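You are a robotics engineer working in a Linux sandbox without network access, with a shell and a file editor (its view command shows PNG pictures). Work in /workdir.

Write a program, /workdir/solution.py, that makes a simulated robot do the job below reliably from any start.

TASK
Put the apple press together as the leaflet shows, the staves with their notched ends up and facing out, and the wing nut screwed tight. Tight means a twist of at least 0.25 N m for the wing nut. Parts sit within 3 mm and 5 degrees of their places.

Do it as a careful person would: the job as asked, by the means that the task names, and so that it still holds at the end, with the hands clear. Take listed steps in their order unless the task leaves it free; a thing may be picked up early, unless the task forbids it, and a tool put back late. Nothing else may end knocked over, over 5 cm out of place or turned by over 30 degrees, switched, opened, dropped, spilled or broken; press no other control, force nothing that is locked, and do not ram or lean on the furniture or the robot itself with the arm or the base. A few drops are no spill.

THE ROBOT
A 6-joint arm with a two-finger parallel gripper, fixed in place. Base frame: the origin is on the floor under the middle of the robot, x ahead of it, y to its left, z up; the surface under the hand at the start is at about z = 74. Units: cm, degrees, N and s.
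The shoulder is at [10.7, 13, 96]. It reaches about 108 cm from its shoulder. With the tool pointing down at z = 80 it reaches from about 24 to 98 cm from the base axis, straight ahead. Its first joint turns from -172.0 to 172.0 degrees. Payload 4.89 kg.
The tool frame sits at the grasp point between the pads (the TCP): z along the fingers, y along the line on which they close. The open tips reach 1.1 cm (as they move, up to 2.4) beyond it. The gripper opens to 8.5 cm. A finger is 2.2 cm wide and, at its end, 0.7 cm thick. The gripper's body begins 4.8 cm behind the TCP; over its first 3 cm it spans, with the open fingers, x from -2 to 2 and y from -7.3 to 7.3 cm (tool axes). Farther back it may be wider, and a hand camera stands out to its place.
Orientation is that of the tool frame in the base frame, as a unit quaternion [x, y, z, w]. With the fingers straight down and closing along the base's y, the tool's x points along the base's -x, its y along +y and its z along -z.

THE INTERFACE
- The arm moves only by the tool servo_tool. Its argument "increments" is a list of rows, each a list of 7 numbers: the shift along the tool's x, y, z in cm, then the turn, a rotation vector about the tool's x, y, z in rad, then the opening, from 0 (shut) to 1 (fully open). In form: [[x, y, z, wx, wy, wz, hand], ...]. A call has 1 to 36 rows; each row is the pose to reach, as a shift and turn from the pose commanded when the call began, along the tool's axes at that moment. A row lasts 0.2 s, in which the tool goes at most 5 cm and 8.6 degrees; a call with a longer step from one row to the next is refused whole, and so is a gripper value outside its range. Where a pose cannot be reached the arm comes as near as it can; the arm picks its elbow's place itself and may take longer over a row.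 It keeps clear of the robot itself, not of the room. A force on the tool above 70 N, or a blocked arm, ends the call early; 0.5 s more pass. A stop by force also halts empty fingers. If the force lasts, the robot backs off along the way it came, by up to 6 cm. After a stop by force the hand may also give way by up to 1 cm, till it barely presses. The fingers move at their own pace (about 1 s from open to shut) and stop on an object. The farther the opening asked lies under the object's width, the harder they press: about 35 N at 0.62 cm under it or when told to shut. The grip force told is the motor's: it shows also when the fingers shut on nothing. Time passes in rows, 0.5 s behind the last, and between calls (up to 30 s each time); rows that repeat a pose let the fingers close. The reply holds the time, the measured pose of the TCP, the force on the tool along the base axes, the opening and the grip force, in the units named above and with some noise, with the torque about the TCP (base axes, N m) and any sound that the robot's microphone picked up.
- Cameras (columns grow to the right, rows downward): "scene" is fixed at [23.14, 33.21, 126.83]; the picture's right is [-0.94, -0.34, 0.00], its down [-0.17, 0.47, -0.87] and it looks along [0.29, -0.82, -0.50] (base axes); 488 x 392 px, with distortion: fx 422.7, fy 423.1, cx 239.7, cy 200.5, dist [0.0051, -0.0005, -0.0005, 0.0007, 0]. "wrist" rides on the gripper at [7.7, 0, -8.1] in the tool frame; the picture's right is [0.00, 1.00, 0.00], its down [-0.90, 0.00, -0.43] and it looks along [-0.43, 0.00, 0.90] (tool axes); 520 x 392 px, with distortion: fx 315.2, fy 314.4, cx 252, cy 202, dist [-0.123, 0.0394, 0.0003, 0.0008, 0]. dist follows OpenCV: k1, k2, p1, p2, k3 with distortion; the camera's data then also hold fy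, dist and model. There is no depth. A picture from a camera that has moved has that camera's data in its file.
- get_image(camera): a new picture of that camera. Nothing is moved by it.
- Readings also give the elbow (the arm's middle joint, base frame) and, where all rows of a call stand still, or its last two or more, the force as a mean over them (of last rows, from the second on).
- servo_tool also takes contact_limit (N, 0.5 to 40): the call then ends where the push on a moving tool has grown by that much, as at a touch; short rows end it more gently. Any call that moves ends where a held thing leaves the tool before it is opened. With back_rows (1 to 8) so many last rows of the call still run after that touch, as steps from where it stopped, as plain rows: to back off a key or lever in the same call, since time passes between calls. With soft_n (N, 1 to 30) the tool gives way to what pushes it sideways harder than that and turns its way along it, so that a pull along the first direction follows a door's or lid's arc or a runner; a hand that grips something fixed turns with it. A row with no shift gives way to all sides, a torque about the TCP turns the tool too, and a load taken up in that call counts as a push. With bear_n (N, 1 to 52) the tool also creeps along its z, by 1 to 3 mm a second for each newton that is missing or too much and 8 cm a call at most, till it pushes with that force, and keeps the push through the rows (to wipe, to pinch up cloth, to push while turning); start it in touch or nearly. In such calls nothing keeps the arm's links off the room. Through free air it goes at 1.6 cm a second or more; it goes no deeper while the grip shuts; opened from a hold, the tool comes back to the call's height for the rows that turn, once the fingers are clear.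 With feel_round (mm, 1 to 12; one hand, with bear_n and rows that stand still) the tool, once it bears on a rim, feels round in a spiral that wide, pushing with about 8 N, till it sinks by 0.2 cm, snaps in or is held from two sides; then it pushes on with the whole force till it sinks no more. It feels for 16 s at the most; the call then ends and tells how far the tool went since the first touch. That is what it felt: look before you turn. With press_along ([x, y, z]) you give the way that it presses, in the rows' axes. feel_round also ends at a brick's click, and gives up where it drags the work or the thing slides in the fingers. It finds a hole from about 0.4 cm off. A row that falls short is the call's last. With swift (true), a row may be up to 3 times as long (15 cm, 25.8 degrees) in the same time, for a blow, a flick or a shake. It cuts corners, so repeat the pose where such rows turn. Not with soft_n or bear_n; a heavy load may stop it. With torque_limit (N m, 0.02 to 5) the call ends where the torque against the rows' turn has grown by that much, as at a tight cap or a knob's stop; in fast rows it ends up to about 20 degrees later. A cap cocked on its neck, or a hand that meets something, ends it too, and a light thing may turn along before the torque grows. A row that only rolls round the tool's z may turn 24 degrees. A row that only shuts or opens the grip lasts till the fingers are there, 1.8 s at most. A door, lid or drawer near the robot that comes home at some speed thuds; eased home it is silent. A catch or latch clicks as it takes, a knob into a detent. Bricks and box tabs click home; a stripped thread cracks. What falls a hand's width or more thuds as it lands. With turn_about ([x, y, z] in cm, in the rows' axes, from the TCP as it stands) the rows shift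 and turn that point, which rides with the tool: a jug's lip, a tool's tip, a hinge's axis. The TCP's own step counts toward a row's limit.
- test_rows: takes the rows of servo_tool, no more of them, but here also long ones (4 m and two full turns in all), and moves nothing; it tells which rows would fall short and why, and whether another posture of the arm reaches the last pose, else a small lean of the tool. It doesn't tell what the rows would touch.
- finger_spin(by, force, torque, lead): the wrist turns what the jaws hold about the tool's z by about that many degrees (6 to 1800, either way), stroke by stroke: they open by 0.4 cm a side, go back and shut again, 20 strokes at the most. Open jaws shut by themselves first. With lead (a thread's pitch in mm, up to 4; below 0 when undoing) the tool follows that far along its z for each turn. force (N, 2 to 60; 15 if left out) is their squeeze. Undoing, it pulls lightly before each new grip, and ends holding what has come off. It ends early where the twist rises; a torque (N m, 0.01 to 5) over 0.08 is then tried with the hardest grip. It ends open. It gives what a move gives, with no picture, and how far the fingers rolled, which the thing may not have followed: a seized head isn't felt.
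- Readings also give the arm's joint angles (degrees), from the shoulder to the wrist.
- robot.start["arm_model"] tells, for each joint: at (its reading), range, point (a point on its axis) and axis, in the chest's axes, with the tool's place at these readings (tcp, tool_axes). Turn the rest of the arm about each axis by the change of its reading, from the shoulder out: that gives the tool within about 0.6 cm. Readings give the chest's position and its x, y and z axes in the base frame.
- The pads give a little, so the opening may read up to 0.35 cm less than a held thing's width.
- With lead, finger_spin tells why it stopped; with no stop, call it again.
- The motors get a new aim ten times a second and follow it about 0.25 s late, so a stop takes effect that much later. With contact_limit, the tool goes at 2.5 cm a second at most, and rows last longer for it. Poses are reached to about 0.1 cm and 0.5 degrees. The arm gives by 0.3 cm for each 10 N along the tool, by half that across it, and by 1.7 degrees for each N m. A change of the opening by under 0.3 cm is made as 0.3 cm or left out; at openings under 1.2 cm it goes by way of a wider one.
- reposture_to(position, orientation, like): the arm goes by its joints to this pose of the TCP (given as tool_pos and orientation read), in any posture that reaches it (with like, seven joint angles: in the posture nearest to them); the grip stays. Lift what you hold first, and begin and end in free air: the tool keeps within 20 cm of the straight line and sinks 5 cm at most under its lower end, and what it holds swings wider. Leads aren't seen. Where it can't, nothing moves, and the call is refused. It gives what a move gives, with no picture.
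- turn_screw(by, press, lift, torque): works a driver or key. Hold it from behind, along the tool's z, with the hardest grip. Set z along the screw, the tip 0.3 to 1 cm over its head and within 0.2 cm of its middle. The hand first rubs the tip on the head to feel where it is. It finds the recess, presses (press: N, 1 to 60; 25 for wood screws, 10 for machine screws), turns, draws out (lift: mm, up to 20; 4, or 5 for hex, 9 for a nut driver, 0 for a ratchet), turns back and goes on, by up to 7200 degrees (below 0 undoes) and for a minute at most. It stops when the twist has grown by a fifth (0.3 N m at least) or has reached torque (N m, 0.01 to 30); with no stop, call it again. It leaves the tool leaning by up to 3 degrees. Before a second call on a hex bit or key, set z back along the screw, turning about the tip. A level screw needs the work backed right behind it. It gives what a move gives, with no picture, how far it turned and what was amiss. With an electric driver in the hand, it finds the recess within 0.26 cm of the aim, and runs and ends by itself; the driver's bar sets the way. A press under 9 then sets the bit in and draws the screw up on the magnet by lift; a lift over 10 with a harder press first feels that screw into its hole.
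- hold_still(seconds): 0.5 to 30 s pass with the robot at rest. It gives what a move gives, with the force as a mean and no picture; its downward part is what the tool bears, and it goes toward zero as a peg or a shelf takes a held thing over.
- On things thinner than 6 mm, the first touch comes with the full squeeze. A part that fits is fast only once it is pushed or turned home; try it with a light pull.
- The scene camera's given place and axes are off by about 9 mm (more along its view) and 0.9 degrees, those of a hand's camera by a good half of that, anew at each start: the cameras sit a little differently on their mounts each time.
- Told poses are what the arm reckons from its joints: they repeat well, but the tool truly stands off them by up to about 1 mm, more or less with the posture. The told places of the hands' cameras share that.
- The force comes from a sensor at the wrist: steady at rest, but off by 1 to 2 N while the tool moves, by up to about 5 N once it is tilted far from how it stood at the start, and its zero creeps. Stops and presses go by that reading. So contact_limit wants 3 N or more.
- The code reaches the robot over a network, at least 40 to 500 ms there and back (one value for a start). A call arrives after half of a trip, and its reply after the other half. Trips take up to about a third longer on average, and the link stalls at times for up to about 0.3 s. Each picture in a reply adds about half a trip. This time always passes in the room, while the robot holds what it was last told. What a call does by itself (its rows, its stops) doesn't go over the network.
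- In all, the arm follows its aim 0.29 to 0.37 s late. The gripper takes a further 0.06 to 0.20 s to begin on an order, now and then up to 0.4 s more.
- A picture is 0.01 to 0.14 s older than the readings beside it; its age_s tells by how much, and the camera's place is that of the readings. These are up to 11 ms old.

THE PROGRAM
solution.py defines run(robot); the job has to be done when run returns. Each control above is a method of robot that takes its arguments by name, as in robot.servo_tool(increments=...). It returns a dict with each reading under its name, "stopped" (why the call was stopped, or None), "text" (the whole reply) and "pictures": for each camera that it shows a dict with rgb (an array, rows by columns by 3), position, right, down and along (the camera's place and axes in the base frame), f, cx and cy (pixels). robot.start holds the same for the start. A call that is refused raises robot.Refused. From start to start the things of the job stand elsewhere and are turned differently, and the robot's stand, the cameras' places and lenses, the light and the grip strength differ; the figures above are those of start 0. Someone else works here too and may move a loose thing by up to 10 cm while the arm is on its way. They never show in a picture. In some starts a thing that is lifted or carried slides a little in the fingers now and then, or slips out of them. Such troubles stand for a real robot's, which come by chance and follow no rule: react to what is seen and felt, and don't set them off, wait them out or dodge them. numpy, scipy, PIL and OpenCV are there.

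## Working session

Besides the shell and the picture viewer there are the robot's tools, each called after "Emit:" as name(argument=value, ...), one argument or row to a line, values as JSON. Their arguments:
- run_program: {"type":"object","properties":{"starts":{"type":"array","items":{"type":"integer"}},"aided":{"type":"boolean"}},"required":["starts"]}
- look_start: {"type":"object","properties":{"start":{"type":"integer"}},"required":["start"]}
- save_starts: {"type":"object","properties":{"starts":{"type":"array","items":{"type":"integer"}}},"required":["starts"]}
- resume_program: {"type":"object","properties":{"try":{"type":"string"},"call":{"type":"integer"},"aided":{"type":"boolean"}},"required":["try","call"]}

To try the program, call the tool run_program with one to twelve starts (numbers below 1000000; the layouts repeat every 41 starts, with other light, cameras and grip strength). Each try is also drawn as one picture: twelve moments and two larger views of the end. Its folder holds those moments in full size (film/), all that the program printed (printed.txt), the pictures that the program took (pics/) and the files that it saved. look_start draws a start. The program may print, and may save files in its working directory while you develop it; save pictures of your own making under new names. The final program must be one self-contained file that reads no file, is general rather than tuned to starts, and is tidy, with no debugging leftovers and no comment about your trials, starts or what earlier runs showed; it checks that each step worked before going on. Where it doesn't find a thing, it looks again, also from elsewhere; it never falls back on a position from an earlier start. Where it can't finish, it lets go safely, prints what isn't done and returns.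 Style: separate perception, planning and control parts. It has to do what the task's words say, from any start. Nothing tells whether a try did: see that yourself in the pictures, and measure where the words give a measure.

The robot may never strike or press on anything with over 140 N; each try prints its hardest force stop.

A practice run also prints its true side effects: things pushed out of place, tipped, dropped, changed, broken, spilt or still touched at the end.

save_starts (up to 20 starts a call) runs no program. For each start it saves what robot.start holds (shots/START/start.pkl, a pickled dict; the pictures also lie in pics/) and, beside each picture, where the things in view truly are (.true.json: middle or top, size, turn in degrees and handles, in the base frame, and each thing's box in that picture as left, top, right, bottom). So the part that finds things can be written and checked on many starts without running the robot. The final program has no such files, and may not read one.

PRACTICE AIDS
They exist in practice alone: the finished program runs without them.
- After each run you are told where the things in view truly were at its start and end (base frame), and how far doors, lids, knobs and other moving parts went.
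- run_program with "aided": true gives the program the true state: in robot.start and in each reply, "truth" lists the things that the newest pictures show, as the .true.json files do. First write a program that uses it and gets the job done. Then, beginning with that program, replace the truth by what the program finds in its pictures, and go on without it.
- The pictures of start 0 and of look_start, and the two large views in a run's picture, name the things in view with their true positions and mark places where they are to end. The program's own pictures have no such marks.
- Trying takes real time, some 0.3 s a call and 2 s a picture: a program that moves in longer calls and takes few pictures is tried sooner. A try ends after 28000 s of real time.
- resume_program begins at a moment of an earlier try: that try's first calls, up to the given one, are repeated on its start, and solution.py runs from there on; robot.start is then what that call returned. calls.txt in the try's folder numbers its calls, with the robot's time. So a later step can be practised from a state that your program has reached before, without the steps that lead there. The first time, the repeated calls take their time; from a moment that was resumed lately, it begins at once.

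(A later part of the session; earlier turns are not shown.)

```bash
cd /workdir/dev; cat src/d_find.py; cat x_common.py build.py rep.py
```

```text
# =============================================================================
# Perception: finding things on the table
# =============================================================================

AREA = np.array([(-25.0, -125.0), (130.0, 125.0)])
ROBOT_FOOT = 60.0
LAYERS = np.array([0.4, 1.1, 1.9, 3.2, 5.0, 7.0, 8.8, 10.3])


def resting(shape, tilt=np.eye(4)):
    """The shape, tilted so, on the table with its middle over the origin."""
    middle, lowest = carry(tilt, shape.middle), carry(tilt, shape.corners)[:, 2].min()
    return shift(-middle[0], -middle[1], TABLE - lowest) @ tilt


class Volume:
    """A grid over a stretch of the table, and where each of its points lies in some pictures."""

    def __init__(self, pictures, low, high, layers=LAYERS, cell=0.5):
        self.low, self.cell, self.layers = np.array(low, float), cell, layers
        self.points = grid(*(np.arange(a, b, cell) for a, b in zip(low, high)), [TABLE])[:, :, 0].astype(np.float32)
        self.views, self.made = [], {}
        for picture in pictures:
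            rough = self.points[::8, ::8]
            inside = np.any([picture.within(picture.project(rough + z * UP), -60) for z in layers[[0, -1]]], 0)
            if inside.any():
                window = tuple(slice(max(8 * index.min() - 8, 0), 8 * index.max() + 8) for index in np.nonzero(inside))
                pixels = np.array([picture.project(self.points[window] + z * UP) for z in layers], np.float32)
                self.views.append((picture, (slice(None), *window), pixels, picture.shows(pixels)))
        self.count = self.votes(lambda picture: np.ones(picture.size[::-1], np.float32))

    def votes(self, map_of):
        """At each point, the sum over the pictures of a map's value."""
        total = np.zeros((len(self.layers), *self.points.shape[:2]), np.float32)
        for picture, window, pixels, shown in self.views:
            total[window] += sample(map_of(picture), pixels) * shown
        return total

    def evidence(self, colour):
        """Near 1 where all pictures show the colour; below zero where they show the bare table."""
        if colour not in self.made:
            votes = self.votes(lambda picture: picture.map(colour))
            if colour != "steel":
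                votes -= self.votes(lambda picture: picture.map("empty") * (1 - picture.map(colour)))
            self.made[colour] = votes / (self.count + 0.3)
        return self.made[colour]

    def candidates(self, shape, rest, headings, count):
        """The likeliest poses of a shape that lies on the table as rest says."""
        evidence = self.evidence(shape.colour)
        span = np.arange(-1, 1.001, 1 / np.ceil((shape.radius + 2) / self.cell))
        span *= self.cell / (span[1] - span[0])
        scores = np.zeros((len(headings), *evidence.shape[1:]), np.float32)
        for score, heading in zip(scores, headings):
            around = carry(inverse(turn("z", heading) @ rest), grid(span, span, TABLE + self.layers))
            distance = shape.distance(around)
            inside = (distance < 0.15) & (distance > -3.0)
            shell = (distance > 0.8) & (distance < 2.0) & inside.any((0, 1))
            for k in np.nonzero(inside.any((0, 1)))[0]:
                score += cv2.filter2D(evidence[k], -1, np.float32(inside[..., k] / inside.sum()))
                score -= cv2.filter2D(evidence[k].clip(0), -1, np.float32(0.7 * shell[..., k] / shell.sum()))
        best, found = scores.max(0), []
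        peaks = np.argwhere((best == ndimage.maximum_filter(best, 5)) & (best > 0.08))
        for i, j in peaks[np.argsort(-best[tuple(peaks.T)])][:count]:
            found.append(flat(*self.points[i, j, :2], headings[scores[:, i, j].argmax()], 0) @ rest)
        return found


def belied(thing, pictures, others, least):
    """Whether the pictures should show the thing well, but have less than a share of its edges in place."""
    good, total = np.sum([Edges(picture, thing, 3, others).agreement(2) for picture in pictures] + [(0, 0)], axis=0)
    log("    support %s %.2f of %d" % (thing.shape.name, good / max(total, 1), total))  #D
    return total > 50 and good < least * total


def in_view(thing, pictures):
    return [picture for picture in pictures if picture.within(picture.project(thing.middle), -40)]


def spun(pose, shape, degrees):
    """The pose turned about the upright through the shape's middle."""
    middle = shift(*carry(pose, shape.middle))
    return middle @ turn("z", degrees) @ inverse(middle) @ pose


def best_fit(shape, poses, pictures, others=(), reaches=(5, 3, 2), play=STANDING):
    """Fits the shape from each pose; returns the best thing, and the share of its edges that is seen."""
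    fits = []
    for pose in poses:
        thing = Thing(shape, pose)
        showing = in_view(thing, pictures)
        fits.append((thing, fit(thing, showing, play, reaches, others) if showing else 0))
    return max(fits, key=lambda found: found[1], default=(None, 0))


def overlaps(thing, others):
    inner = (thing.shape.corners + thing.shape.middle) / 2
    points = carry(thing.pose, np.r_[inner, thing.shape.middle[None]])
    return any(other.shape.distance(carry(inverse(other.pose), points)).min() < -0.1 for other in others)


Look = namedtuple("Look", "headings spins reaches")
ROUND, TWOFOLD, ALL_WAYS = (0,), range(0, 180, 10), range(0, 360, 10)
LOOKS = {
    LEAFLET: Look(range(0, 360, 6), (0, 180), (25, 15, 8, 4, 2)),
    HOLDER: Look(TWOFOLD, (0,), (8, 5, 3, 2)),
    FOLLOWER: Look(ROUND, (0,), (6, 3, 2)),
    BLOCK: Look(TWOFOLD, (0,), (6, 3, 2)),
    HOOP: Look(TWOFOLD, (0, -7, 7, -14, 14), (6, 4, 3, 2)),
    STRAINER: Look(ROUND, (0, 11, 22, 33), (5, 3, 2)),
    COLLAR: Look(ROUND, (0,), (6, 3, 2)),
    NUT: Look(ALL_WAYS, (0, 180), (6, 3, 2)),
    STAVE: Look(TWOFOLD, (0, -20, 20, 180, 160, 200), (6, 4, 3, 2)),
}


def usual_rest(shape):
    return resting(shape, turn("x", 90 * (shape is NUT)))


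def find(shape, volume, pictures, others, number=1, least=0.4):
    """Finds up to a number of things of one shape, at rest on the table, that are not among the others."""
    look, found, kept = LOOKS[shape], [], []
    for pose in volume.candidates(shape, usual_rest(shape), look.headings, 2 * number + 3):
        if not overlaps(Thing(shape, pose), others):
            poses = [spun(pose, shape, degrees) for degrees in look.spins]
            found.append(best_fit(shape, poses, pictures, others, look.reaches))
    for thing, share in sorted(found, key=lambda pair: -pair[1]):
        if share > least and len(kept) < number and not overlaps(thing, [*others, *kept]):
            kept.append(thing)
    return kept


def promise(picture, shape, others):
    """A map: 1 where the shape's colour shows and no known thing explains it, below 0 where the shape can't be."""
    alike, rest = picture.map("hand").copy(), picture.map("hand").copy()
    for thing in others:
        picture.paint(thing.shape, thing.pose, alike if thing.shape.colour in (shape.colour, "paper") else rest)
    colour = picture.map(shape.colour)
    if shape.colour == "steel":
        colour = cv2.morphologyEx(colour, cv2.MORPH_CLOSE, np.ones((13, 13), np.uint8))
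    away = cv2.distanceTransform(np.uint8(np.max([colour, alike, rest], 0) < 0.5), cv2.DIST_L2, 3)
    return cv2.blur(colour * (1 - cv2.dilate(alike, np.ones((5, 5), np.uint8))), (3, 3)) - np.minimum(away / 4, 2)


def swarm(shape, maps, seeds):
    """Poses of any tilt that cover the promise of the pictures well, found by trial from seed points."""
    random = np.random.default_rng(0)
    skin = np.concatenate([solid.skin(0.8) for solid in shape.solids]) - shape.middle
    skin = skin[random.permutation(len(skin))[:80]]

    def rated(turns, middles):
        points = skin @ turns.swapaxes(-1, -2) + middles[..., None, :]
        lift = np.clip(TABLE - points[..., 2].min(-1), 0, None)[..., None] * UP
        worth = 0
        for picture, values in maps.items():
            pixels = picture.project(points + lift[..., None, :])
            worth = worth + (sample(values, pixels) * picture.within(pixels)).mean(-1)
        return worth, turns, middles + lift

    turns = Rotation.from_quat(random.normal(size=(8000, 4))).as_matrix()
    anchors = np.einsum("ijk,ik->ij", turns, random.choice(skin, len(turns)))
    worth, turns, middles = rated(turns, random.choice(seeds, len(turns)) - anchors)
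    best = np.argsort(-worth)[:40]
    turns, middles = turns[best], middles[best]
    for size in np.geomspace(1.0, 0.1, 24):
        steps = size * random.normal(size=(40, 24, 6)) * (np.arange(24) > 0)[:, None]
        nudges = Rotation.from_rotvec(0.3 * steps[..., 3:].reshape(-1, 3)).as_matrix().reshape(40, 24, 3, 3)
        tried = rated(nudges @ turns[:, None], middles[:, None] + 0.7 * steps[..., :3])
        worth, turns, middles = (values[np.arange(40), tried[0].argmax(1)] for values in tried)
    poses = []
    for k in np.argsort(-worth):
        pose = frame(turns[k], middles[k]) @ shift(*-shape.middle)
        if not any(gap(pose, other)[0] < 1.5 and gap(pose, other)[1] < 25 for other in poses):
            poses.append(pose)
    return poses[:5]


def laid_to_rest(thing, pictures):
    """Puts a thing that is found in a nearly usual pose squarely on the table, or else marks it as askew."""
    shape = thing.shape
    lowest = carry(thing.pose, shape.corners)[:, 2].min() - TABLE
    for rest in (resting(shape), usual_rest(shape), usual_rest(shape) @ turn("z", 180)):
        if abs(lowest) < 0.5 and lean_of(thing.pose @ inverse(rest)) < 5:
            thing.pose = flat(*thing.middle[:2], heading_of(thing.pose @ inverse(rest)), 0) @ rest
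            return thing
    thing.pose, thing.askew = raised(thing.pose, -lowest * (lowest < 0.3)), pictures
    return thing


def hunt(shape, pictures, others, point):
    """Finds a thing round a point, however it may lie; None if there is none."""
    low, high, look = point[:2] - 32, point[:2] + 32, LOOKS[shape]
    starts = Volume(pictures, low, high).candidates(shape, usual_rest(shape), look.headings, 12)
    starts = [pose for pose in starts if not overlaps(Thing(shape, pose), others)][:2]
    starts = [spun(pose, shape, degrees) for pose in starts for degrees in look.spins]
    maps = {picture: promise(picture, shape, others) for picture in pictures}
    volume = Volume(pictures, low, high, np.arange(0.5, 22), 0.8)
    votes = volume.votes(maps.get)
    layer, i, j = np.nonzero(votes > max(1.2, 0.6 * votes.max()))
    if len(layer):
        middle = shift(*shape.middle)
        flips = [middle @ flip @ inverse(middle) for flip in (np.eye(4), *(turn(axis, 180) for axis in "xyz"))]
        starts += [pose @ flip for pose in swarm(shape, maps, volume.points[i, j] + np.outer(layer + 0.5, UP)) for flip in flips]
    fits = [best_fit(shape, [pose], pictures, others, (6, 4, 3, 2), ANY_WAY) for pose in starts]
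    fits = [(thing, share) for thing, share in fits if share > 0.4 and not overlaps(thing, others)
            and sum(sample(values, picture.project(carry(thing.pose, shape.corners) * 0.9 + 0.1 * thing.middle)).mean() for picture, values in maps.items()) > -1]
    if not fits:
        return None
    thing, share = max(fits, key=lambda found: found[1] + 0.03 * found[0].pose[2, 2])
    log("  hunt %s %.2f" % (shape.name, share), thing.middle, "lean %.0f" % lean_of(thing.pose))  #D
    return laid_to_rest(thing, pictures)


FAST = np.array([0.08, 0.06, 0.08, 0.01, 0.01, 0.01])
SLACK = np.array([0.3, 0.06, 0.3, 0.01, 0.08, 0.01])


class Load(Thing):
    """A part between the fingers; its pose is in the tool's frame."""

    def __init__(self, shape, pose, width):
        super().__init__(shape, pose)
        self.width = width

    def follow(self, picture, others, doubt=1.0):
        """Follows the part if it has slid down or swung between the pads; returns the share of it that is seen.

        The fit is less exact than the pose known from the grasp, so a change has to be clear, by the doubt.
        """
        down = -picture.tool[2, :3] * [1, 0, 1]

        def sight(depth, angle, play, reaches):
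            seen = Thing(self.shape, shift(*depth * down) @ turn("y", angle) @ self.pose)
            return fit(seen, [picture], play, reaches, others, held=True, pivot=inverse(self.pose)[:3, 3]), seen

        options = [(sight(0, 0, FAST, (3, 2))[0], self.pose)]
        for depth in np.arange(0.2, 1.7, 0.2):
            share, seen = sight(depth, 0, FAST, (4, 2))
            options.append((share - 0.05 * doubt, shift(*((seen.middle - self.middle) @ down) * down) @ self.pose))
        for depth, angle in itertools.product((0, 0.5), (0, -5, 5, -12, 12)):
            share, seen = sight(depth, angle, SLACK, (6, 3, 2))
            options.append((share - 0.15 * doubt, seen.pose))
        share, pose = max(options, key=lambda option: option[0])
        log("  held %.2f %.2f %.2f" % (options[0][0], max(o[0] for o in options[1:9]), max(o[0] for o in options[9:])), loc(self.pose, pose))  #D
        self.pose = pose
        overlay("%04d_held" % picture.time, picture, [], [self], others)  #D
        return share


def table_in(pictures):
    """The upright prism over the table's top."""
    volume = Volume(pictures, *AREA, layers=np.ones(1), cell=2.0)
    bare = volume.votes(lambda picture: cv2.blur(picture.map("table"), (5, 5)))[0] > 0.6
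    patches = ndimage.label(ndimage.binary_opening(bare, np.ones((3, 3))))[0]
    top = volume.points[patches == np.bincount(patches[patches > 0], minlength=2).argmax()]
    return Solid(np.r_[top - 50 * UP, top + 50 * UP])


class Clutter:
    """Whatever else stands about: the space that no picture shows as empty or as a known thing."""

    def __init__(self, pictures, known):
        self.cell, heights = 2.0, np.arange(1.0, 40, 2.0)
        volume = Volume(pictures, *AREA, layers=heights, cell=self.cell)

        def unexplained(picture):
            mask = picture.map("empty").copy()
            for thing in known:
                picture.paint(thing.shape, thing.pose, mask)
            return 1 - cv2.dilate(cv2.blur(mask, (3, 3)), np.ones((7, 7), np.uint8))

        empty = volume.votes(lambda picture: cv2.blur(picture.map("empty"), (7, 7))) > 0.8
        foot = (volume.votes(unexplained)[0] > 0.6) & ~empty[0]
        foot &= np.linalg.norm(volume.points[..., :2], axis=2) > ROBOT_FOOT
        filled = ndimage.binary_opening(foot, np.ones((2, 2))) & ~np.logical_or.accumulate(empty, 0)
        filled[0, 0, 0] = True
        self.field = (ndimage.distance_transform_edt(~filled) - 1) * self.cell
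        self.origin = np.array([TABLE + heights[0], *AREA[0]])

    def distance(self, points):
        index = (points[..., [2, 0, 1]] - self.origin) / self.cell
        above = np.maximum(index[..., 0] - len(self.field) + 1, 0) * self.cell
        found = ndimage.map_coordinates(self.field, index.reshape(-1, 3).T, order=1, mode="nearest")
        return found.reshape(above.shape) + above
import pickle,time
np.set_printoptions(precision=2,suppress=True,linewidth=170)
log=print
def overlay(name,pic,things,held=(),others=(),k=2):
    E=[Edges(pic,t,2,others,False) for t in things]+[Edges(pic,t,2,others,True) for t in held]
    im=cv2.resize(pic.raw[:,:,::-1].copy(),None,fx=k,fy=k,interpolation=cv2.INTER_CUBIC)
    for e in E:
        if not len(e.points): continue
        for p,r,w in zip(pic.lens(carry(e.view(),e.points)),np.abs(e.misfit()),e.weight):
            cv2.circle(im,tuple(np.round(((p+.5)*k-.5)*8).astype(int).tolist()),8,(0,255,0) if r<1 and w>.5 else (255,0,255),-1,cv2.LINE_AA,3)
    cv2.imwrite(name+'.jpg',im)
def off(a,b):
    d=inverse(a)@b; t=to_twist(d); return np.r_[b[:3,3]-a[:3,3],np.degrees(a[:3,:3]@t[3:])]
def loc(a,b):
    t=to_twist(inverse(a)@b); return np.r_[t[:3],np.degrees(t[3:])]
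def say(arm,tag):
    r=arm.reading; print('  ',tag,'t',r['t'],'STOP' if 'as much as was asked' in (r['stopped'] or '') else r['stopped'] or '',r['contact_force'],r['opening'],r.get('sound',''))
SHAPES={s.name:s for s in (BASE,STAVE,STRAINER,HOOP,FOLLOWER,BLOCK,COLLAR,NUT,LEAFLET,HOLDER)}
class Counted:
    def __init__(s,robot): s.r,s.n,s.start,s.Refused=robot,0,robot.start,robot.Refused
    def __getattr__(s,k):
        def f(**a):
            s.n+=1; return getattr(s.r,k)(**a)
        return f
def save_state(job):
    b,a=job.bench,job.arm
    pack=lambda L:[(t.shape.name,t.pose) for t in L]
    pickle.dump(dict(base=b.base.pose,mounted=pack(b.mounted),loose=pack(b.loose),scenery=pack(b.scenery),mount=a.eye.mount,grey=a.eye.grey,aim=a.aim,jaws=a.jaws,n=a.robot.n,
        table=b.table.corners,clutter=b.clutter[0].shape.__dict__),open('state_%d.pkl'%a.robot.n,'wb'))
    print('STATE',a.robot.n,'t',a.reading['t'])
def load_state(job,path):
    d=pickle.load(open(path,'rb')); b,a=job.bench,job.arm
    un=lambda L:[Thing(SHAPES[n],p) for n,p in L]
    b.base=Thing(BASE,d['base']); b.mounted,b.loose,b.scenery=un(d['mounted']),un(d['loose']),un(d['scenery']); b.table=Solid(d['table'])
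    a.eye.mount,a.eye.grey,a.aim,a.jaws=d['mount'],d['grey'],d['aim'],d['jaws']
    if hasattr(a.robot,'n'): a.robot.n=d['n']
    c=Clutter.__new__(Clutter); c.__dict__.update(d['clutter']); b.clutter=[Thing(c,np.eye(4))]
RESUME=None
def resume(job):
    if RESUME: load_state(job,RESUME)
KEPT=[0]
def keep(tag,shape,pictures,things,extra):
    KEPT[0]+=1
    P=[dict({k:v for k,v in p.__dict__.items() if k not in('maps','eye','load','raw')},png=cv2.imencode('.png',p.raw)[1],load=p.load and (p.load.shape.name,p.load.pose)) for p in pictures]
    if P: pickle.dump(dict(shape=shape.name,pictures=P,mount=pictures[0].eye.mount,grey=pictures[0].eye.grey,things=[(t.shape.name,t.pose) for t in things],extra=extra),open('%s_%04d_%d.pkl'%(tag,Picture.time,KEPT[0]),'wb'))
def unkeep(path):
    d=pickle.load(open(path,'rb')); eye=Eye(); eye.mount,eye.grey=d['mount'],d['grey']; P=[]
    for q in d['pictures']:
        p=Picture.__new__(Picture); p.__dict__.update(q); p.eye,p.maps,p.raw=eye,{},cv2.imdecode(q['png'],1); p.time=0
        p.load=q['load'] and Thing(SHAPES[q['load'][0]],q['load'][1]); P.append(p)
    return SHAPES[d['shape']],P,[Thing(SHAPES[n],p) for n,p in d['things']],d['extra']
def sabotage(job,when): pass
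"""usage: build.py [--final] [extra dev files]"""
import glob,sys
final='--final' in sys.argv
files=sorted(glob.glob('/workdir/dev/src/*.py'))+[a for a in sys.argv[1:] if a!='--final']
parts=[open(f).read().rstrip('\n') for f in files]
text='\n\n\n'.join(parts)+'\n'
if final: text=''.join(l for l in text.splitlines(True) if not l.rstrip().endswith('#D'))
open('/workdir/solution.py','w').write(text)
"""compact report of runs: rep.py NNN [start]"""
import sys,glob,re
for d in sorted(glob.glob('/workdir/runs/%s_start%s'%(sys.argv[1],sys.argv[2] if len(sys.argv)>2 else '*')),key=lambda d:int(d.split('start')[1])):
    print('==',d.split('/')[-1]); line=''
    for l in open(d+'/printed.txt'):
        l=l.strip(); m=re.match(r'(\w[\w ]*) \[.*cost ([\d.inf]+) (\w+) lean (\d+)',l)
        if m: print(line); line='%-8s%s%s/%s'%(m[1][:8],'' if m[3]=='True' else 'H',m[2],m[4])
        elif l.startswith('confirm'): line+=' c'+l.split()[1][1:]
        elif l.startswith('held'):
            v=[float(x) for x in re.findall(r'-?\d+\.?\d*',l)]
            line+=' h(%s)'%' '.join(l.split()[1:4]).replace('0.','.')+(' SLID%s'%v[3:] if max(map(abs,v[3:]))>.01 else '')
        elif re.match(r'base [\d.]+ \[',l): v=[float(x) for x in re.findall(r'-?\d+\.?\d*',l)]; line+=' b%s/%.0f'%(l.split()[1][1:],100*(v[1]**2+v[2]**2)**.5)
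        elif l.startswith('down'): line+='!' if 'STOP' in l else ''
        elif l.startswith('seat'): line+=' seat%s:%s'%(l.split()[1],l.split()[3])
        elif l.startswith('support'): w=l.split(); line+=' s%s'%w[-3][1:] if w[1]!='base' else ''
        elif l.startswith(('Setback','hunt','base again','Not','The','Trace','tight','SABO')) or 'Error' in l: line+='\n   >> '+l[:150]+'\n   '
    print(line)
```

```bash
cd /workdir/dev; cat src/a_geometry.py src/b_shapes.py
```

```text
"""Puts the apple press together as its leaflet shows.

The parts go on in the leaflet's order: strainer, eight staves, hoop, follower,
pressing block, collar, wing nut.  The file has five parts: geometry and the
shapes of things, perception, planning, control, and the job itself.
Lengths are in cm; poses are 4 x 4 matrices in the robot's base frame.
"""
import functools
import itertools
from collections import namedtuple

import cv2
import numpy as np
from scipy import ndimage
from scipy.spatial import ConvexHull
from scipy.spatial.transform import Rotation

# =============================================================================
# Geometry
# =============================================================================

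TABLE = 74.0
UP = np.array([0.0, 0.0, 1.0])


def unit(v):
    v = np.asarray(v, float)
    return v / np.linalg.norm(v, axis=-1, keepdims=True)


def frame(rotation=np.eye(3), origin=(0, 0, 0)):
    pose = np.eye(4)
    pose[:3, :3], pose[:3, 3] = rotation, origin
    return pose


def shift(x=0.0, y=0.0, z=0.0):
    return frame(origin=(x, y, z))


def turn(axis, degrees):
    return frame(Rotation.from_euler(axis, degrees, degrees=True).as_matrix())


def flat(x, y, heading=0.0, z=TABLE):
    """The pose of something that stands upright."""
    return shift(x, y, z) @ turn("z", heading)


def inverse(pose):
    return frame(pose[:3, :3].T, -pose[:3, :3].T @ pose[:3, 3])


def carry(pose, points):
    return np.asarray(points, float) @ pose[:3, :3].T + pose[:3, 3]


def from_twist(twist):
    """A pose from a shift and a rotation vector."""
    return frame(Rotation.from_rotvec(twist[3:]).as_matrix(), twist[:3])


def to_twist(pose):
    return np.r_[pose[:3, 3], Rotation.from_matrix(pose[:3, :3]).as_rotvec()]


def between(a, b, share):
    return a @ from_twist(to_twist(inverse(a) @ b) * share)


def gap(a, b):
    """Distance and angle in degrees between two poses."""
    twist = to_twist(inverse(a) @ b)
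    return np.linalg.norm(twist[:3]), np.degrees(np.linalg.norm(twist[3:]))


def raised(pose, height):
    return shift(z=height) @ pose


def heading_of(pose):
    return np.degrees(np.arctan2(pose[1, 0], pose[0, 0]))


def lean_of(pose):
    return np.degrees(np.arccos(np.clip(pose[2, 2], -1, 1)))


def wrap(degrees, period=360.0):
    return (degrees + period / 2) % period - period / 2


def circle(radius, z=0.0, count=48, centre=(0, 0)):
    a = np.arange(count) * 2 * np.pi / count
    return np.c_[centre[0] + radius * np.cos(a), centre[1] + radius * np.sin(a), np.full(count, z)]


def grid(*axes):
    return np.stack(np.meshgrid(*axes, indexing="ij"), -1)


def spread(starts, ends, spacing):
    """Points along line segments, and the index of the segment of each."""
    counts = np.maximum(1, np.round(np.linalg.norm(ends - starts, axis=1) / spacing)).astype(int)
    index = np.repeat(np.arange(len(starts)), counts)
    share = (np.arange(len(index)) - np.repeat(np.cumsum(counts) - counts, counts) + 0.5) / counts[index]
    return starts[index] + (ends - starts)[index] * share[:, None], index


class Solid:
    """A convex body, given by its corners."""

    def __init__(self, points):
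        points = np.asarray(points, float)
        hull = ConvexHull(points)
        self.corners = points[hull.vertices]
        self.planes = np.unique(hull.equations.round(6), axis=0)
        face, side = np.nonzero(hull.neighbors > np.arange(len(hull.neighbors))[:, None])
        normals = np.stack([hull.equations[face, :3], hull.equations[hull.neighbors[face, side], :3]], 1)
        real = (normals[:, 0] * normals[:, 1]).sum(1) < 0.9999
        self.normals = normals[real]
        self.starts = points[hull.simplices[face, (side + 1) % 3]][real]
        self.ends = points[hull.simplices[face, (side + 2) % 3]][real]

    def distance(self, points):
        """A lower bound of each point's distance; below zero inside."""
        return (points @ self.planes[:, :3].T + self.planes[:, 3]).max(-1)

    def crossed(self, eye, points, grow=0.0, beyond=False):
        """Whether the sight line to each point (or on past it) meets the body."""
        offset = self.planes[:, :3] @ eye + self.planes[:, 3] - grow
        slope = (points - eye) @ self.planes[:, :3].T
        where = -offset / np.where(np.abs(slope) < 1e-9, 1e-9, slope)
        enter = np.where(slope < 0, where, 0).max(1)
        leave = np.where(slope >= 0, where, np.inf if beyond else 1).min(1, initial=1e9)
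        return enter < np.minimum(leave, 1e9 if beyond else 1)

    def skin(self, spacing):
        """Points all over the surface."""
        points = [self.corners, spread(self.starts, self.ends, 0.7 * spacing)[0]]
        low, high = self.corners.min(0), self.corners.max(0)
        inner = grid(*(np.linspace(a, b, int((b - a) / spacing) + 2) for a, b in zip(low, high))).reshape(-1, 3)
        depth = inner @ self.planes[:, :3].T + self.planes[:, 3]
        near = (depth.max(1) < 1e-6) & (depth.max(1) > -0.7 * spacing)
        return np.concatenate(points + [(inner - depth.max(1)[:, None] * self.planes[depth.argmax(1), :3])[near]])

    def outline(self, eye):
        """The edges of the silhouette, with the outward direction at each."""
        facing = np.einsum("ijk,ik->ij", self.normals, eye - self.starts) > 0
        rim = facing[:, 0] != facing[:, 1]
        return self.starts[rim], self.ends[rim], self.normals[rim].sum(1)


def box(x, y, z):
    return Solid(list(itertools.product(x, y, z)))


class Drum(Solid):
    """An upright cylinder; its bore counts for distances only."""

    def __init__(self, radius, low, high, bore=-np.inf):
        count = 48 if radius > 3 else 24
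        super().__init__(np.r_[circle(radius, low, count), circle(radius, high, count)])
        self.sizes = radius, low, high, bore

    def distance(self, points):
        radius, low, high, bore = self.sizes
        r, z = np.hypot(points[..., 0], points[..., 1]), points[..., 2]
        return np.maximum(np.maximum(r - radius, bore - r), np.maximum(low - z, z - high))


OUTLINE, SHADE, CREASE = range(3)


def dark_patch(loop, dark_inside=True, face=1.0):
    """The edges of a level loop (anticlockwise) where a face meets something darker."""
    loop = np.asarray(loop, float)
    ends = np.roll(loop, -1, 0)
    inward = unit(np.cross(UP, ends - loop))
    return loop, ends, inward if dark_inside else -inward, np.tile(UP * face, (len(loop), 1)), np.full(len(loop), SHADE)


def crease(start, end, face):
    """An edge between two faces, either of which may be the darker."""
    return [start], [end], [np.cross(face, np.subtract(end, start))], [face], [CREASE]


class Shape:
    """A thing's form: convex solids of one colour, and dark patches and creases on their faces.

    Where given, only the solids of outlined show as edges, and those of bulk take up its room.
    """

    def __init__(self, name, colour, solids, patches=(), outlined=None, bulk=None):
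        self.name, self.colour, self.solids = name, colour, solids
        self.outlined = solids if outlined is None else outlined
        self.bulk = bulk or solids
        self.patches = [np.concatenate(column) for column in zip(*patches)]
        self.corners = np.concatenate([solid.corners for solid in self.bulk])
        self.middle = (self.corners.min(0) + self.corners.max(0)) / 2
        self.radius = np.linalg.norm(self.corners - self.middle, axis=1).max()

    def distance(self, points):
        return np.min([solid.distance(points) for solid in self.bulk], 0)

    def hides(self, eye, points, grow=0.0):
        hidden = np.zeros(len(points), bool)
        for solid in self.solids:
            hidden |= solid.crossed(eye, points, grow)
        return hidden

    def edges(self, eye, spacing):
        """Points on the edges seen from eye: place, whole edge, outward way, and kind."""
        found = []
        for solid in self.outlined:
            starts, ends, outward = solid.outline(eye)
            points, index = spread(starts, ends, spacing)
            free = np.ones(len(points), bool)
            for other in self.solids:
                if other is not solid:
                    free &= ~other.crossed(eye, points + 0.06 * unit(outward[index]), beyond=True)
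            found.append((points[free], (ends - starts)[index][free], outward[index][free], np.full(free.sum(), OUTLINE)))
        if self.patches:
            starts, ends, dark, face, kind = self.patches
            points, index = spread(starts, ends, spacing)
            free = (unit(eye - points) * face[index]).sum(1) > 0.25
            free &= ~self.hides(eye, points + 0.03 * face[index], -0.01)
            found.append((points[free], (ends - starts)[index][free], dark[index][free], kind[index][free]))
        return [np.concatenate(column) for column in zip(*found)]


class Thing:
    """A shape at a pose; one that lies askew keeps the pictures that fix its pose."""

    def __init__(self, shape, pose):
        self.shape, self.pose, self.askew = shape, pose, []

    @property
    def middle(self):
        return carry(self.pose, self.shape.middle)

# =============================================================================
# Shapes of the things and of the hand
# =============================================================================
# Each part's origin is the middle of its underside.  A stave's notch faces its +x.

RIM_RADIUS, RIM_TOP, PAN_RADIUS, PAN_BOTTOM = 9.48, 4.38, 9.15, 2.27
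SPOUT_END, SPOUT_HALF, SPOUT_BOTTOM, SPOUT_TOP = 11.73, 1.08, 2.6, 4.1
RING_TOP, RING_INNER, RING_OUTER = 4.6, 5.0, 7.255
POCKET_INNER, POCKET_OUTER, POCKET_HALF, BULGE = 5.33, 6.8, 1.94, 0.27
FLOOR, SPINDLE_RADIUS, SPINDLE_TOP = 3.0, 0.6, 19.9
STAVE_HALF, STAVE_INNER, STAVE_OUTER, STAVE_NOTCH, STAVE_TIP = 1.88, 5.37, 6.77, 6.42, 6.09
STAVE_SHOULDER, STAVE_BEVEL, STAVE_HEIGHT = 8.6, 10.5, 11.0
STAVE_MIDDLE = (STAVE_INNER + STAVE_OUTER) / 2
SIEVE_RADIUS, SIEVE_TOP, SIEVE_INNER, SIEVE_OUTER, SIEVE_HOLE = 4.6, 0.38, 2.19, 3.78, 0.263
HUB_RADIUS, HUB_TOP, BORE = 1.2, 2.3, 0.665
HOOP_INNER, HOOP_OUTER, HOOP_HEIGHT, LUG_END, LUG_HALF = 6.52, 6.81, 1.72, 9.55, 0.66
DISC_RADIUS, DISC_TOP, TUBE_RADIUS, TUBE_TOP = 4.93, 1.05, 1.47, 9.1
BLOCK_LONG, BLOCK_WIDE, BLOCK_TOP = 4.37, 2.08, 2.34
COLLAR_RADIUS, COLLAR_TOP = 1.83, 1.18
NUT_RADIUS, NUT_TOP, WING_HALF, NUT_SPAN = 1.18, 2.0, 0.33, 5.56
THREAD_START, PITCH = 19.4, 0.175
WING = [(1.1, 0.36), (2.19, 0.85), (2.78, 2.06), (2.65, 3.12), (2.31, 3.38), (1.73, 3.31), (1.1, 2.05)]
HOLDER_LONG, HOLDER_WIDE, HOLDER_PLATE = 10.6, 4.52, 0.5
RAIL_LONG, RAIL_INNER, RAIL_OUTER, RAIL_TOP = 10.54, 1.2, 4.22, 2.5
LEAFLET_HALF, LEAFLET_RIDGE, LEAFLET_TOP, LEAFLET_DEPTH = 21.07, 15.1, 27.3, 18.4


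def arc_section(inner, outer, half, z):
    """A section with a flat inner side and a rounded outer side."""
    y = np.linspace(-half, half, 7)
    x = outer - BULGE * (y / half) ** 2
    return np.c_[np.r_[inner, x, inner], np.r_[-half, y, half], np.full(9, z)]


def octagon(apothem, z):
    return carry(turn("z", 22.5), circle(apothem / np.cos(np.pi / 8), z, 8))


def make_base():
    """The spout points along +x, in line with the first pocket."""
    pan = Solid(np.r_[circle(PAN_RADIUS, PAN_BOTTOM, 72), circle(RIM_RADIUS, RIM_TOP, 72)])
    spout = box((PAN_RADIUS - 0.2, SPOUT_END), (-SPOUT_HALF, SPOUT_HALF), (SPOUT_BOTTOM, SPOUT_TOP))
    spindle = Drum(SPINDLE_RADIUS, FLOOR, SPINDLE_TOP)
    pocket = arc_section(POCKET_INNER, POCKET_OUTER, POCKET_HALF, RING_TOP)
    patches = [dark_patch(carry(turn("z", 45 * k), pocket)) for k in range(8)]
    patches.append(dark_patch(octagon(RING_OUTER, RING_TOP), dark_inside=False))
    bulk = [Drum(RIM_RADIUS, 0, RING_TOP, RING_INNER), Drum(RIM_RADIUS, 0, FLOOR), spout, spindle]
    shape = Shape("base", "red", [pan, spout, spindle], patches, outlined=[pan, spout], bulk=bulk)
    shape.hides = lambda eye, points, grow=0.0: spindle.crossed(eye, points, grow + 0.15)
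    return shape


def make_stave():
    def section(outer, z, half=STAVE_HALF):
        return arc_section(STAVE_INNER, outer, half, z) - [STAVE_MIDDLE, 0, 0]

    body = Solid(np.r_[section(STAVE_OUTER, 0), section(STAVE_OUTER, STAVE_SHOULDER)])
    head = Solid(np.r_[section(STAVE_NOTCH, STAVE_SHOULDER - 1), section(STAVE_NOTCH, STAVE_BEVEL),
                       section(STAVE_TIP, STAVE_HEIGHT)])
    creases = []
    for side, (outer, z) in itertools.product((1, -1), ((STAVE_OUTER, STAVE_SHOULDER), (STAVE_TIP, STAVE_HEIGHT))):
        creases.append(crease(*section(outer, z)[::side][:2], (0, -side, 0)))
    return Shape("stave", "oak", [body, head], creases)


def sieve_holes():
    return np.r_[circle(SIEVE_INNER, SIEVE_TOP, 8), circle(SIEVE_OUTER, SIEVE_TOP, 16)]


def make_strainer():
    patches = [dark_patch(circle(SIEVE_HOLE, SIEVE_TOP, 6, hole) + 0.0) for hole in sieve_holes()]
    patches.append(dark_patch(circle(BORE, HUB_TOP, 24)))
    solids = [Drum(SIEVE_RADIUS, 0, SIEVE_TOP), Drum(HUB_RADIUS, 0, HUB_TOP)]
    return Shape("strainer", "steel", solids, patches, outlined=[])


def make_hoop():
    count = 40
    outer, inner = circle(HOOP_OUTER, 0, count), circle(HOOP_INNER, 0, count)
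    solids = []
    for k in range(count):
        foot = np.array([outer[k - 1], outer[k], inner[k - 1], inner[k]])
        solids.append(Solid(np.r_[foot, foot + HOOP_HEIGHT * UP]))
    lugs = [box((side * (HOOP_INNER + 0.1), side * LUG_END), (-LUG_HALF, LUG_HALF), (0, HOOP_HEIGHT)) for side in (1, -1)]
    return Shape("hoop", "iron", solids + lugs, bulk=[Drum(HOOP_OUTER, 0, HOOP_HEIGHT, HOOP_INNER)] + lugs)


def make_follower():
    solids = [Drum(DISC_RADIUS, 0, DISC_TOP), Drum(TUBE_RADIUS, 0.5, TUBE_TOP)]
    return Shape("follower", "beech", solids, [dark_patch(circle(BORE, TUBE_TOP, 24))])


def make_block():
    solid = box((-BLOCK_LONG, BLOCK_LONG), (-BLOCK_WIDE, BLOCK_WIDE), (0, BLOCK_TOP))
    return Shape("block", "walnut", [solid])


def make_collar():
    return Shape("collar", "brass", [Drum(COLLAR_RADIUS, 0, COLLAR_TOP)])


def make_nut():
    wings = [Solid([(side * x, y, z) for x, z in WING for y in (-WING_HALF, WING_HALF)]) for side in (1, -1)]
    return Shape("wing nut", "red", [Drum(NUT_RADIUS - 0.02, 0, NUT_TOP)] + wings)


def make_holder():
    plate = box((-HOLDER_LONG, HOLDER_LONG), (-HOLDER_WIDE, HOLDER_WIDE), (0, HOLDER_PLATE))
    rails = [box((-RAIL_LONG, RAIL_LONG), (side * RAIL_INNER, side * RAIL_OUTER), (0, RAIL_TOP)) for side in (1, -1)]
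    return Shape("stave holder", "pine", [plate] + rails)


def make_leaflet():
    """The origin is the middle of the lower edge; the sheet leans back toward +x."""
    section = [(0, 0), (LEAFLET_RIDGE, LEAFLET_TOP), (LEAFLET_DEPTH, 0)]
    return Shape("leaflet", "paper", [Solid([(x, y, z) for x, z in section for y in (-LEAFLET_HALF, LEAFLET_HALF)])])


BASE, STAVE, STRAINER, HOOP = make_base(), make_stave(), make_strainer(), make_hoop()
FOLLOWER, BLOCK, COLLAR, NUT = make_follower(), make_block(), make_collar(), make_nut()
LEAFLET = make_leaflet()
HOLDER = make_holder()

WIDEST = 8.5
PAD_GAP, PAD_HALF, PAD_TIP, PAD_RUBBER, PAD_BACK = 4.228, 1.09, 1.055, 0.14, -2.67
CAMERA_MOUNT = shift(7.675, 0, -8.04) @ turn("y", -25.46) @ turn("z", 90)


def tip_reach(opening):
    """How far the fingertips stand beyond the grasp point."""
    return 5.72 * np.sqrt(1 - ((opening / 2 - 0.57) / 5.72) ** 2) - 3.31


@functools.lru_cache(None)
def make_hand(opening):
    """The gripper in the tool's frame; its bulk takes in the body and the camera."""
    h, tip = opening / 2, tip_reach(opening)
    knuckle = np.radians(46.0 * (1 - opening / WIDEST))
    elbow = (3.06 + 3.17 * np.cos(knuckle - 0.12), -8.3 + 3.17 * np.sin(knuckle - 0.12))

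    def link(side, a, b, half_x, thick):
        ring = circle(thick, count=8)[:, :2]
        return Solid([(x, side * y, z) for y, z in np.r_[ring + a, ring + b] for x in (-half_x, half_x)])

    pads = [box((-1.1, 1.1), (side * h, side * (h + 0.72)), (tip - 3.75, tip)) for side in (1, -1)]
    rest = []
    for side in (1, -1):
        rest += [box((-0.8, 0.8), (side * (h + 0.7), side * (h + 1.4)), (tip - 4.5, tip - 0.8)),
                 link(side, (h + 0.75, tip - 4.45), (h + 2.55, tip - 5.1), 1.35, 0.62),
                 link(side, (h + 2.55, tip - 5.1), elbow, 1.2, 0.7),
                 link(side, (3.06, -8.3), elbow, 1.2, 0.7),
                 link(side, (1.32, -7.7), (h + 0.75, tip - 4.45), 1.95, 0.6)]
    rest.append(box((-2, 2), (-4.3, 4.3), (-9.6, -6.5)))
    behind = [Drum(3.9, -15, -9.5), box((-5.4, -3), (-1.5, 1.5), (-12.8, -8.2)), box((3, 8), (-1.3, 1.3), (-13, -10.3)),
              Solid(carry(shift(8.2, 0, -10.3) @ turn("y", -25.5), box(*[(-1.5, 1.5)] * 3).corners))]
    return Shape("hand", "iron", pads + rest, bulk=pads + rest + behind)



def make_pad_marks():
    """Sharp edges on the two open pads: the tip, the far side, and two of the bright flank."""
    edges = []
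    for side in (1, -1):
        inner, flank = side * PAD_GAP, side * (PAD_GAP + PAD_RUBBER)
        near, far = PAD_TIP - 3.5, PAD_TIP - 0.7
        edges += [((-0.6, inner, PAD_TIP), (0.6, inner, PAD_TIP), (0, 0, -1), (0, -side, 0)),
                  ((-PAD_HALF, inner, near), (-PAD_HALF, inner, far), (1, 0, 0), (0, -side, 0)),
                  ((PAD_HALF, flank, near), (PAD_HALF, flank, far), (0, -side, 0), (1, 0, 0)),
                  ((PAD_HALF, flank + side * 0.1, PAD_BACK), (PAD_HALF, flank + side * 0.55, PAD_BACK),
                   (0, 0, -1), (1, 0, 0))]
    marks = (*np.array(edges, float).swapaxes(0, 1), np.full(len(edges), SHADE))
    return Shape("pads", "iron", [box((-1, 1), (-1, 1), (-30, -29))], [marks], outlined=[])


PAD_MARKS = make_pad_marks()
```

```bash
cd /workdir/dev; cat src/c_pictures.py
```

```text
# =============================================================================
# Perception: pictures, colours and the fitting of shapes to edges
# =============================================================================

# Hue is (G - B) / (R - B) and saturation (R - B) / R, with the table taken as grey.
# Each colour: the ranges of hue and of saturation that belong to it.
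COLOURS = {
    "red": ((-0.15, 0.18), (0.30, 1.10)),
    "walnut": ((0.325, 0.44), (0.30, 0.64)),
    "oak": ((0.385, 0.535), (0.45, 0.90)),
    "beech": ((0.44, 0.60), (0.36, 0.68)),
    "pine": ((0.555, 0.70), (0.24, 0.52)),
    "brass": ((0.53, 1.10), (0.20, 1.10)),
    "floor": ((0.20, 0.335), (0.40, 0.80)),
}


def step(values, edge, width):
    return np.clip((values - edge) / width + 0.5, 0, 1)


def sample(image, pixels):
    """The image's values at pixel positions (any leading shape), interpolated."""
    where = np.ascontiguousarray(pixels.reshape(-1, 2), np.float32)
    padded = np.zeros((-(-len(where) // 1024) * 1024 or 1024, 2), np.float32)
    padded[:len(where)] = where
    values = cv2.remap(image, padded.reshape(-1, 1024, 2), None, cv2.INTER_LINEAR, borderMode=cv2.BORDER_REPLICATE)
    return values.reshape(-1, *image.shape[2:])[:len(where)].reshape(*pixels.shape[:-1], *image.shape[2:])


def dark_spots(image):
    """Where the image has small round dark spots."""
    logarithm, found = np.log(image + 0.1), 0
    for size in (0.8, 2.0, 3.5):
        smooth = cv2.GaussianBlur(logarithm, (0, 0), size)
        xx, yy, xy = (cv2.Sobel(smooth, -1, a, b) / 4 for a, b in ((2, 0), (0, 2), (1, 1)))
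        found = np.maximum(found, (size ** 2 + 1) * ((xx + yy) / 2 - 1.5 * np.hypot((xx - yy) / 2, xy)))
    return step(found, 0.04, 0.04)


class Eye:
    """What is known of the hand's camera: where it sits and what it takes for grey."""

    def __init__(self):
        self.mount = CAMERA_MOUNT.copy()
        self.grey = None

    def balance(self, images):
        pixels = np.concatenate([image[:240:3, ::3].reshape(-1, 3) for image in images]).astype(float) + 1
        pixels = pixels[(pixels.min(1) > 0.72 * pixels.max(1)) & (pixels.max(1) > 70) & (pixels.max(1) < 245)]
        tint = np.log(pixels / pixels[:, 1:2])
        middle = np.median(tint, 0)
        for reach in (0.06, 0.04, 0.03, 0.03):
            middle = np.median(tint[np.abs(tint - middle).max(1) < reach], 0)
        self.grey = np.exp(middle)


class Picture:
    """A picture of the hand's camera, with the pose of the tool when it was taken and what it held."""

    def __init__(self, data, eye, opening, load=None):
        self.eye, self.opening, self.load, self.raw = eye, opening, load, np.asarray(data["rgb"])
        axes = np.array([data["right"], data["down"], data["along"]], float).T
        self.tool = frame(Rotation.from_matrix(axes).as_matrix(), data["position"]) @ inverse(CAMERA_MOUNT)
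        self.focal = np.array([data["f"], data.get("fy", data["f"])], float)
        self.centre = np.array([data["cx"], data["cy"]], float)
        self.distortion = np.array(data.get("dist", np.zeros(5)), float)
        self.size = np.array(self.raw.shape[1::-1])
        self.maps = {}

    @property
    def camera(self):
        return self.tool @ self.eye.mount

    def lens(self, points):
        """Pixels of points given in the camera's axes; far off for those out of view."""
        depth = np.maximum(points[..., 2], 1e-3)
        x, y = np.clip(points[..., 0] / depth, -1.6, 1.6), np.clip(points[..., 1] / depth, -1.6, 1.6)
        k1, k2, p1, p2, k3 = self.distortion
        r = x * x + y * y
        bulge = 1 + r * (k1 + r * (k2 + r * k3))
        u = x * bulge + 2 * p1 * x * y + p2 * (r + 2 * x * x)
        v = y * bulge + p1 * (r + 2 * y * y) + 2 * p2 * x * y
        return np.stack([u, v], -1) * self.focal + self.centre

    def project(self, points):
        return self.lens(carry(inverse(self.camera), points))

    def within(self, pixels, margin=2):
        return ((pixels > margin) & (pixels < self.size - 1 - margin)).all(-1)

    def shows(self, pixels):
        """Whether pixels lie in the picture, clear of the fingers and their load."""
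        return self.within(pixels) & (sample(self.map("hand"), pixels) < 0.5)

    def paint(self, shape, pose, mask=None):
        """The mask of a shape whose pose is given in the base frame."""
        mask = np.zeros(self.size[::-1], np.float32) if mask is None else mask
        view = inverse(self.camera) @ pose
        for solid in shape.solids:
            points = carry(view, np.r_[solid.corners, spread(solid.starts, solid.ends, 1.5)[0]])
            points = points[points[:, 2] > 1]
            if len(points) > 2:
                hull = cv2.convexHull(np.round(self.lens(points) * 8).astype(np.int32))
                cv2.fillConvexPoly(mask, hull, 1.0, shift=3)
        return mask

    def map(self, name):
        if name not in self.maps:
            self.maps[name] = self.make_map(name).astype(np.float32)
        return self.maps[name]

    def make_map(self, name):
        if name in ("fingers", "hand"):
            mask = self.paint(make_hand(round(min(self.opening, WIDEST), 1)), self.tool)
            if name == "hand" and self.load:
                self.paint(self.load.shape, self.tool @ self.load.pose, mask)
            return cv2.dilate(mask, np.ones((9, 9), np.uint8))
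        if name == "rgb":
            rgb = self.raw / self.eye.grey
            level = rgb[:250:2, ::2].reshape(-1, 3)
            level = level[(np.ptp(level, axis=1) < 0.07 * level[:, 1]) & (level[:, 1] > 55), 1]
            return rgb / (np.median(level) if len(level) > 500 else 125.0)
        red, green, blue = cv2.split(cv2.GaussianBlur(self.map("rgb"), (0, 0), 0.7))
        saturation = (red - blue) / (red + 0.02)
        grey = 1 - step(np.abs(saturation), 0.2, 0.1)
        if name == "iron":
            ground = cv2.blur(cv2.morphologyEx(green, cv2.MORPH_CLOSE, np.ones((35, 35), np.uint8)), (15, 15))
            return grey * (1 - step(green / ground.clip(0.6, 1.1), 0.70, 0.2))
        if name == "steel":
            return grey * cv2.dilate(dark_spots(green), np.ones((5, 5), np.uint8))
        if name == "table":
            return (1 - step(np.abs(saturation), 0.06, 0.03)) * step(green, 0.55, 0.1)
        if name == "paper":
            return step(saturation, 0.055, 0.03) * (1 - step(saturation, 0.2, 0.04)) * step(green, 1.05, 0.15)
        if name == "empty":
            return np.maximum(self.map("table"), cv2.erode(self.map("floor"), np.ones((3, 3), np.uint8)))
        (hue_low, hue_high), (low, high) = COLOURS[name]
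        hue = (green - blue) / np.maximum(red - blue, 0.02)
        glare = step(self.raw[..., :2].min(2), 238.0, 12) * (name == "brass")
        return np.maximum(glare, step(hue, hue_low, 0.04) * (1 - step(hue, hue_high, 0.04))
                          * step(saturation, low, 0.08) * (1 - step(saturation, high, 0.08)) * step(red, 0.13, 0.06))


LONG_EDGE = 8  # the errors along one straight edge go together, so it is worth only so many points


class Edges:
    """The edges of a thing in one picture: where its shape puts them, and where they are seen."""

    def __init__(self, picture, thing, reach, others=(), held=False):
        self.picture, self.thing, self.held = picture, thing, held
        view = self.view()
        eye = inverse(view)[:3, 3]
        spacing = 3.0 * np.linalg.norm(eye - thing.shape.middle) / picture.focal[0]
        points, tangent, outward, kind = thing.shape.edges(eye, spacing)
        pixels = picture.lens(carry(view, points))
        along = picture.lens(carry(view, points + 0.01 * unit(tangent))) - pixels
        keep = picture.within(pixels, 4) & (np.linalg.norm(along, axis=1) > 1e-3)
        along = along / np.maximum(np.linalg.norm(along, axis=1, keepdims=True), 1e-9)
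        normal = along[:, ::-1] * [1, -1]
        out = picture.lens(carry(view, points + 0.01 * unit(outward))) - pixels
        normal *= np.where((normal * out).sum(1) < 0, -1, 1)[:, None]
        if not held:
            keep &= picture.shows(pixels)
        elif thing.shape is not PAD_MARKS:
            keep &= (sample(picture.map("fingers"), pixels) < 0.5) | (kind == CREASE)
        world = picture.camera @ view
        for other in others:
            if other is not thing and keep.any():
                relative = inverse(other.pose) @ world
                keep[keep] = ~other.shape.hides(carry(relative, eye), carry(relative, points[keep]), 0.05)
        self.points, self.normal, self.kind = points[keep], normal[keep], kind[keep, None]
        self.worth = np.minimum(1, LONG_EDGE * spacing / np.linalg.norm(tangent[keep], axis=1))
        self.seen, self.weight = self.search(pixels[keep], along[keep], reach)

    def view(self):
        """The thing's pose in the camera's axes; a held thing's pose is in the tool's frame."""
        camera = self.picture.eye.mount if self.held else self.picture.camera
        return inverse(camera) @ self.thing.pose

    def search(self, pixels, along, reach):
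        """Looks across each expected edge for a change of colour of the right kind."""
        if not len(pixels):
            return pixels, np.zeros(0)
        offsets = np.arange(-reach - 2, reach + 2.01, 0.5)
        lines = pixels[:, None] + offsets[:, None] * self.normal[:, None]
        picture, colour = self.picture, self.thing.shape.colour
        rgb = sum(sample(picture.map("rgb"), lines + side * along[:, None]) for side in (-0.7, 0.7)) / 2
        slope = (rgb[:, 2:] - rgb[:, :-2])[:, 3:-3]
        strength = np.linalg.norm(slope, axis=2)
        score = np.where(self.kind == CREASE, strength, np.maximum(-slope @ [0.7, 0.5, 0.3], 0))
        if (self.kind == OUTLINE).any():
            belongs = sample(picture.map(colour), lines)
            leaves = np.clip(belongs[:, :-8] - belongs[:, 8:], 0, 1)
            outline = strength * leaves
            if colour == "iron":
                outline = np.maximum(outline, slope.mean(2))
            if colour == "brass" and self.held:
                outline = strength
            score = np.where(self.kind == OUTLINE, outline, score)
        strength = np.where(self.kind == SHADE, score, strength)
        peak = np.zeros(score.shape, bool)
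        peak[:, 1:-1] = (strength[:, 1:-1] >= strength[:, :-2]) & (strength[:, 1:-1] > strength[:, 2:])
        offsets = offsets[4:-4]
        rank = np.sqrt(score) * peak * np.exp(-0.5 * (offsets / (0.8 * reach)) ** 2)
        best = np.clip(rank.argmax(1), 1, len(offsets) - 2)
        rows = np.arange(len(best))
        before, at, after = (strength[rows, best + k] for k in (-1, 0, 1))
        finer = np.clip(0.5 * (before - after) / np.minimum(before - 2 * at + after, -1e-6), -0.5, 0.5)
        weight = step(score[rows, best] * peak[rows, best], 0.06, 0.06)
        return pixels + (offsets[best] + 0.5 * finer)[:, None] * self.normal, weight

    def misfit(self):
        return ((self.picture.lens(carry(self.view(), self.points)) - self.seen) * self.normal).sum(1)

    def slopes(self):
        """How the misfit changes with a twist of the thing and with one of the camera."""
        view = self.view()
        inside = carry(view, self.points)
        at = self.picture.lens(inside)
        slope = np.stack([((self.picture.lens(inside + 1e-3 * axis) - at) * self.normal).sum(1) / 1e-3
                          for axis in np.eye(3)], 1)
        local = slope @ view[:3, :3]
        return np.c_[local, np.cross(self.points, local)], -np.c_[slope, np.cross(inside, slope)]

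    def agreement(self, tolerance=1.0):
        """The number of edge points that are seen where the shape puts them, and of all.

        Of a held thing the long edges count for less, for they look the same when it slides.
        """
        worth = self.worth if self.held else np.ones(len(self.points))
        return ((np.abs(self.misfit()) < tolerance) * self.weight) @ worth, worth.sum()


STANDING = np.array([3.0, 3.0, 0.003, 0.0005, 0.0005, 0.5])
ANY_WAY = np.array([2.0, 2.0, 2.0, 0.3, 0.3, 0.3])
MOUNT_PLAY = np.array([0.5, 0.5, 0.5, 0.012, 0.012, 0.012])
EDGE_NOISE = 1.0


def fit(thing, pictures, play=STANDING, reaches=(8, 4, 2.5, 2), others=(), held=False, pivot=None, calibrate=False):
    """Moves the thing until its edges lie on those in the pictures.

    play is how far it may be off along and about the axes that its pose is given in (turning
    about pivot); with calibrate the camera's mount is found as well.  Returns the share of its edges that is then seen in place.
    """
    eye, prior = pictures[0].eye, thing.pose.copy()
    axes = np.kron(np.eye(4), prior[:3, :3])
    axes[6:, 6:] = np.eye(6)
    axes[:3, 3:6] = prior[:3, :3] @ np.cross(thing.shape.middle if pivot is None else pivot, np.eye(3))
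    firmness = axes.T @ np.diag(1 / np.r_[play, MOUNT_PLAY if calibrate else np.full(6, 1e-6)] ** 2) @ axes
    for reach in reaches:
        found = [Edges(picture, thing, reach, others, held) for picture in pictures]
        found = [edges for edges in found if len(edges.points)]
        marks = [Edges(picture, Thing(PAD_MARKS, np.eye(4)), reach, held=True) for picture in pictures[:3 * calibrate]]
        for scale in (0.5 * reach, 0.35 * reach, 0.25 * reach):
            off = np.r_[to_twist(inverse(prior) @ thing.pose), to_twist(inverse(CAMERA_MOUNT) @ eye.mount) * calibrate]
            normal, right = firmness, firmness @ off
            for edges in found + marks:
                misfit, slopes = edges.misfit(), np.hstack(edges.slopes())
                slopes[:, :6] *= edges.thing is thing
                weight = edges.weight * edges.worth / (1 + (misfit / scale) ** 2) ** 2 / EDGE_NOISE ** 2
                normal = normal + slopes.T @ (slopes * weight[:, None])
                right = right + slopes.T @ (misfit * weight)
            change = -np.linalg.solve(normal, right)
            thing.pose = thing.pose @ from_twist(change[:6])
            if calibrate:
                eye.mount = eye.mount @ from_twist(change[6:])
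    good, total = np.sum([edges.agreement() for edges in found] + [(0, 0)], axis=0)
    return good / max(total, 25)
```

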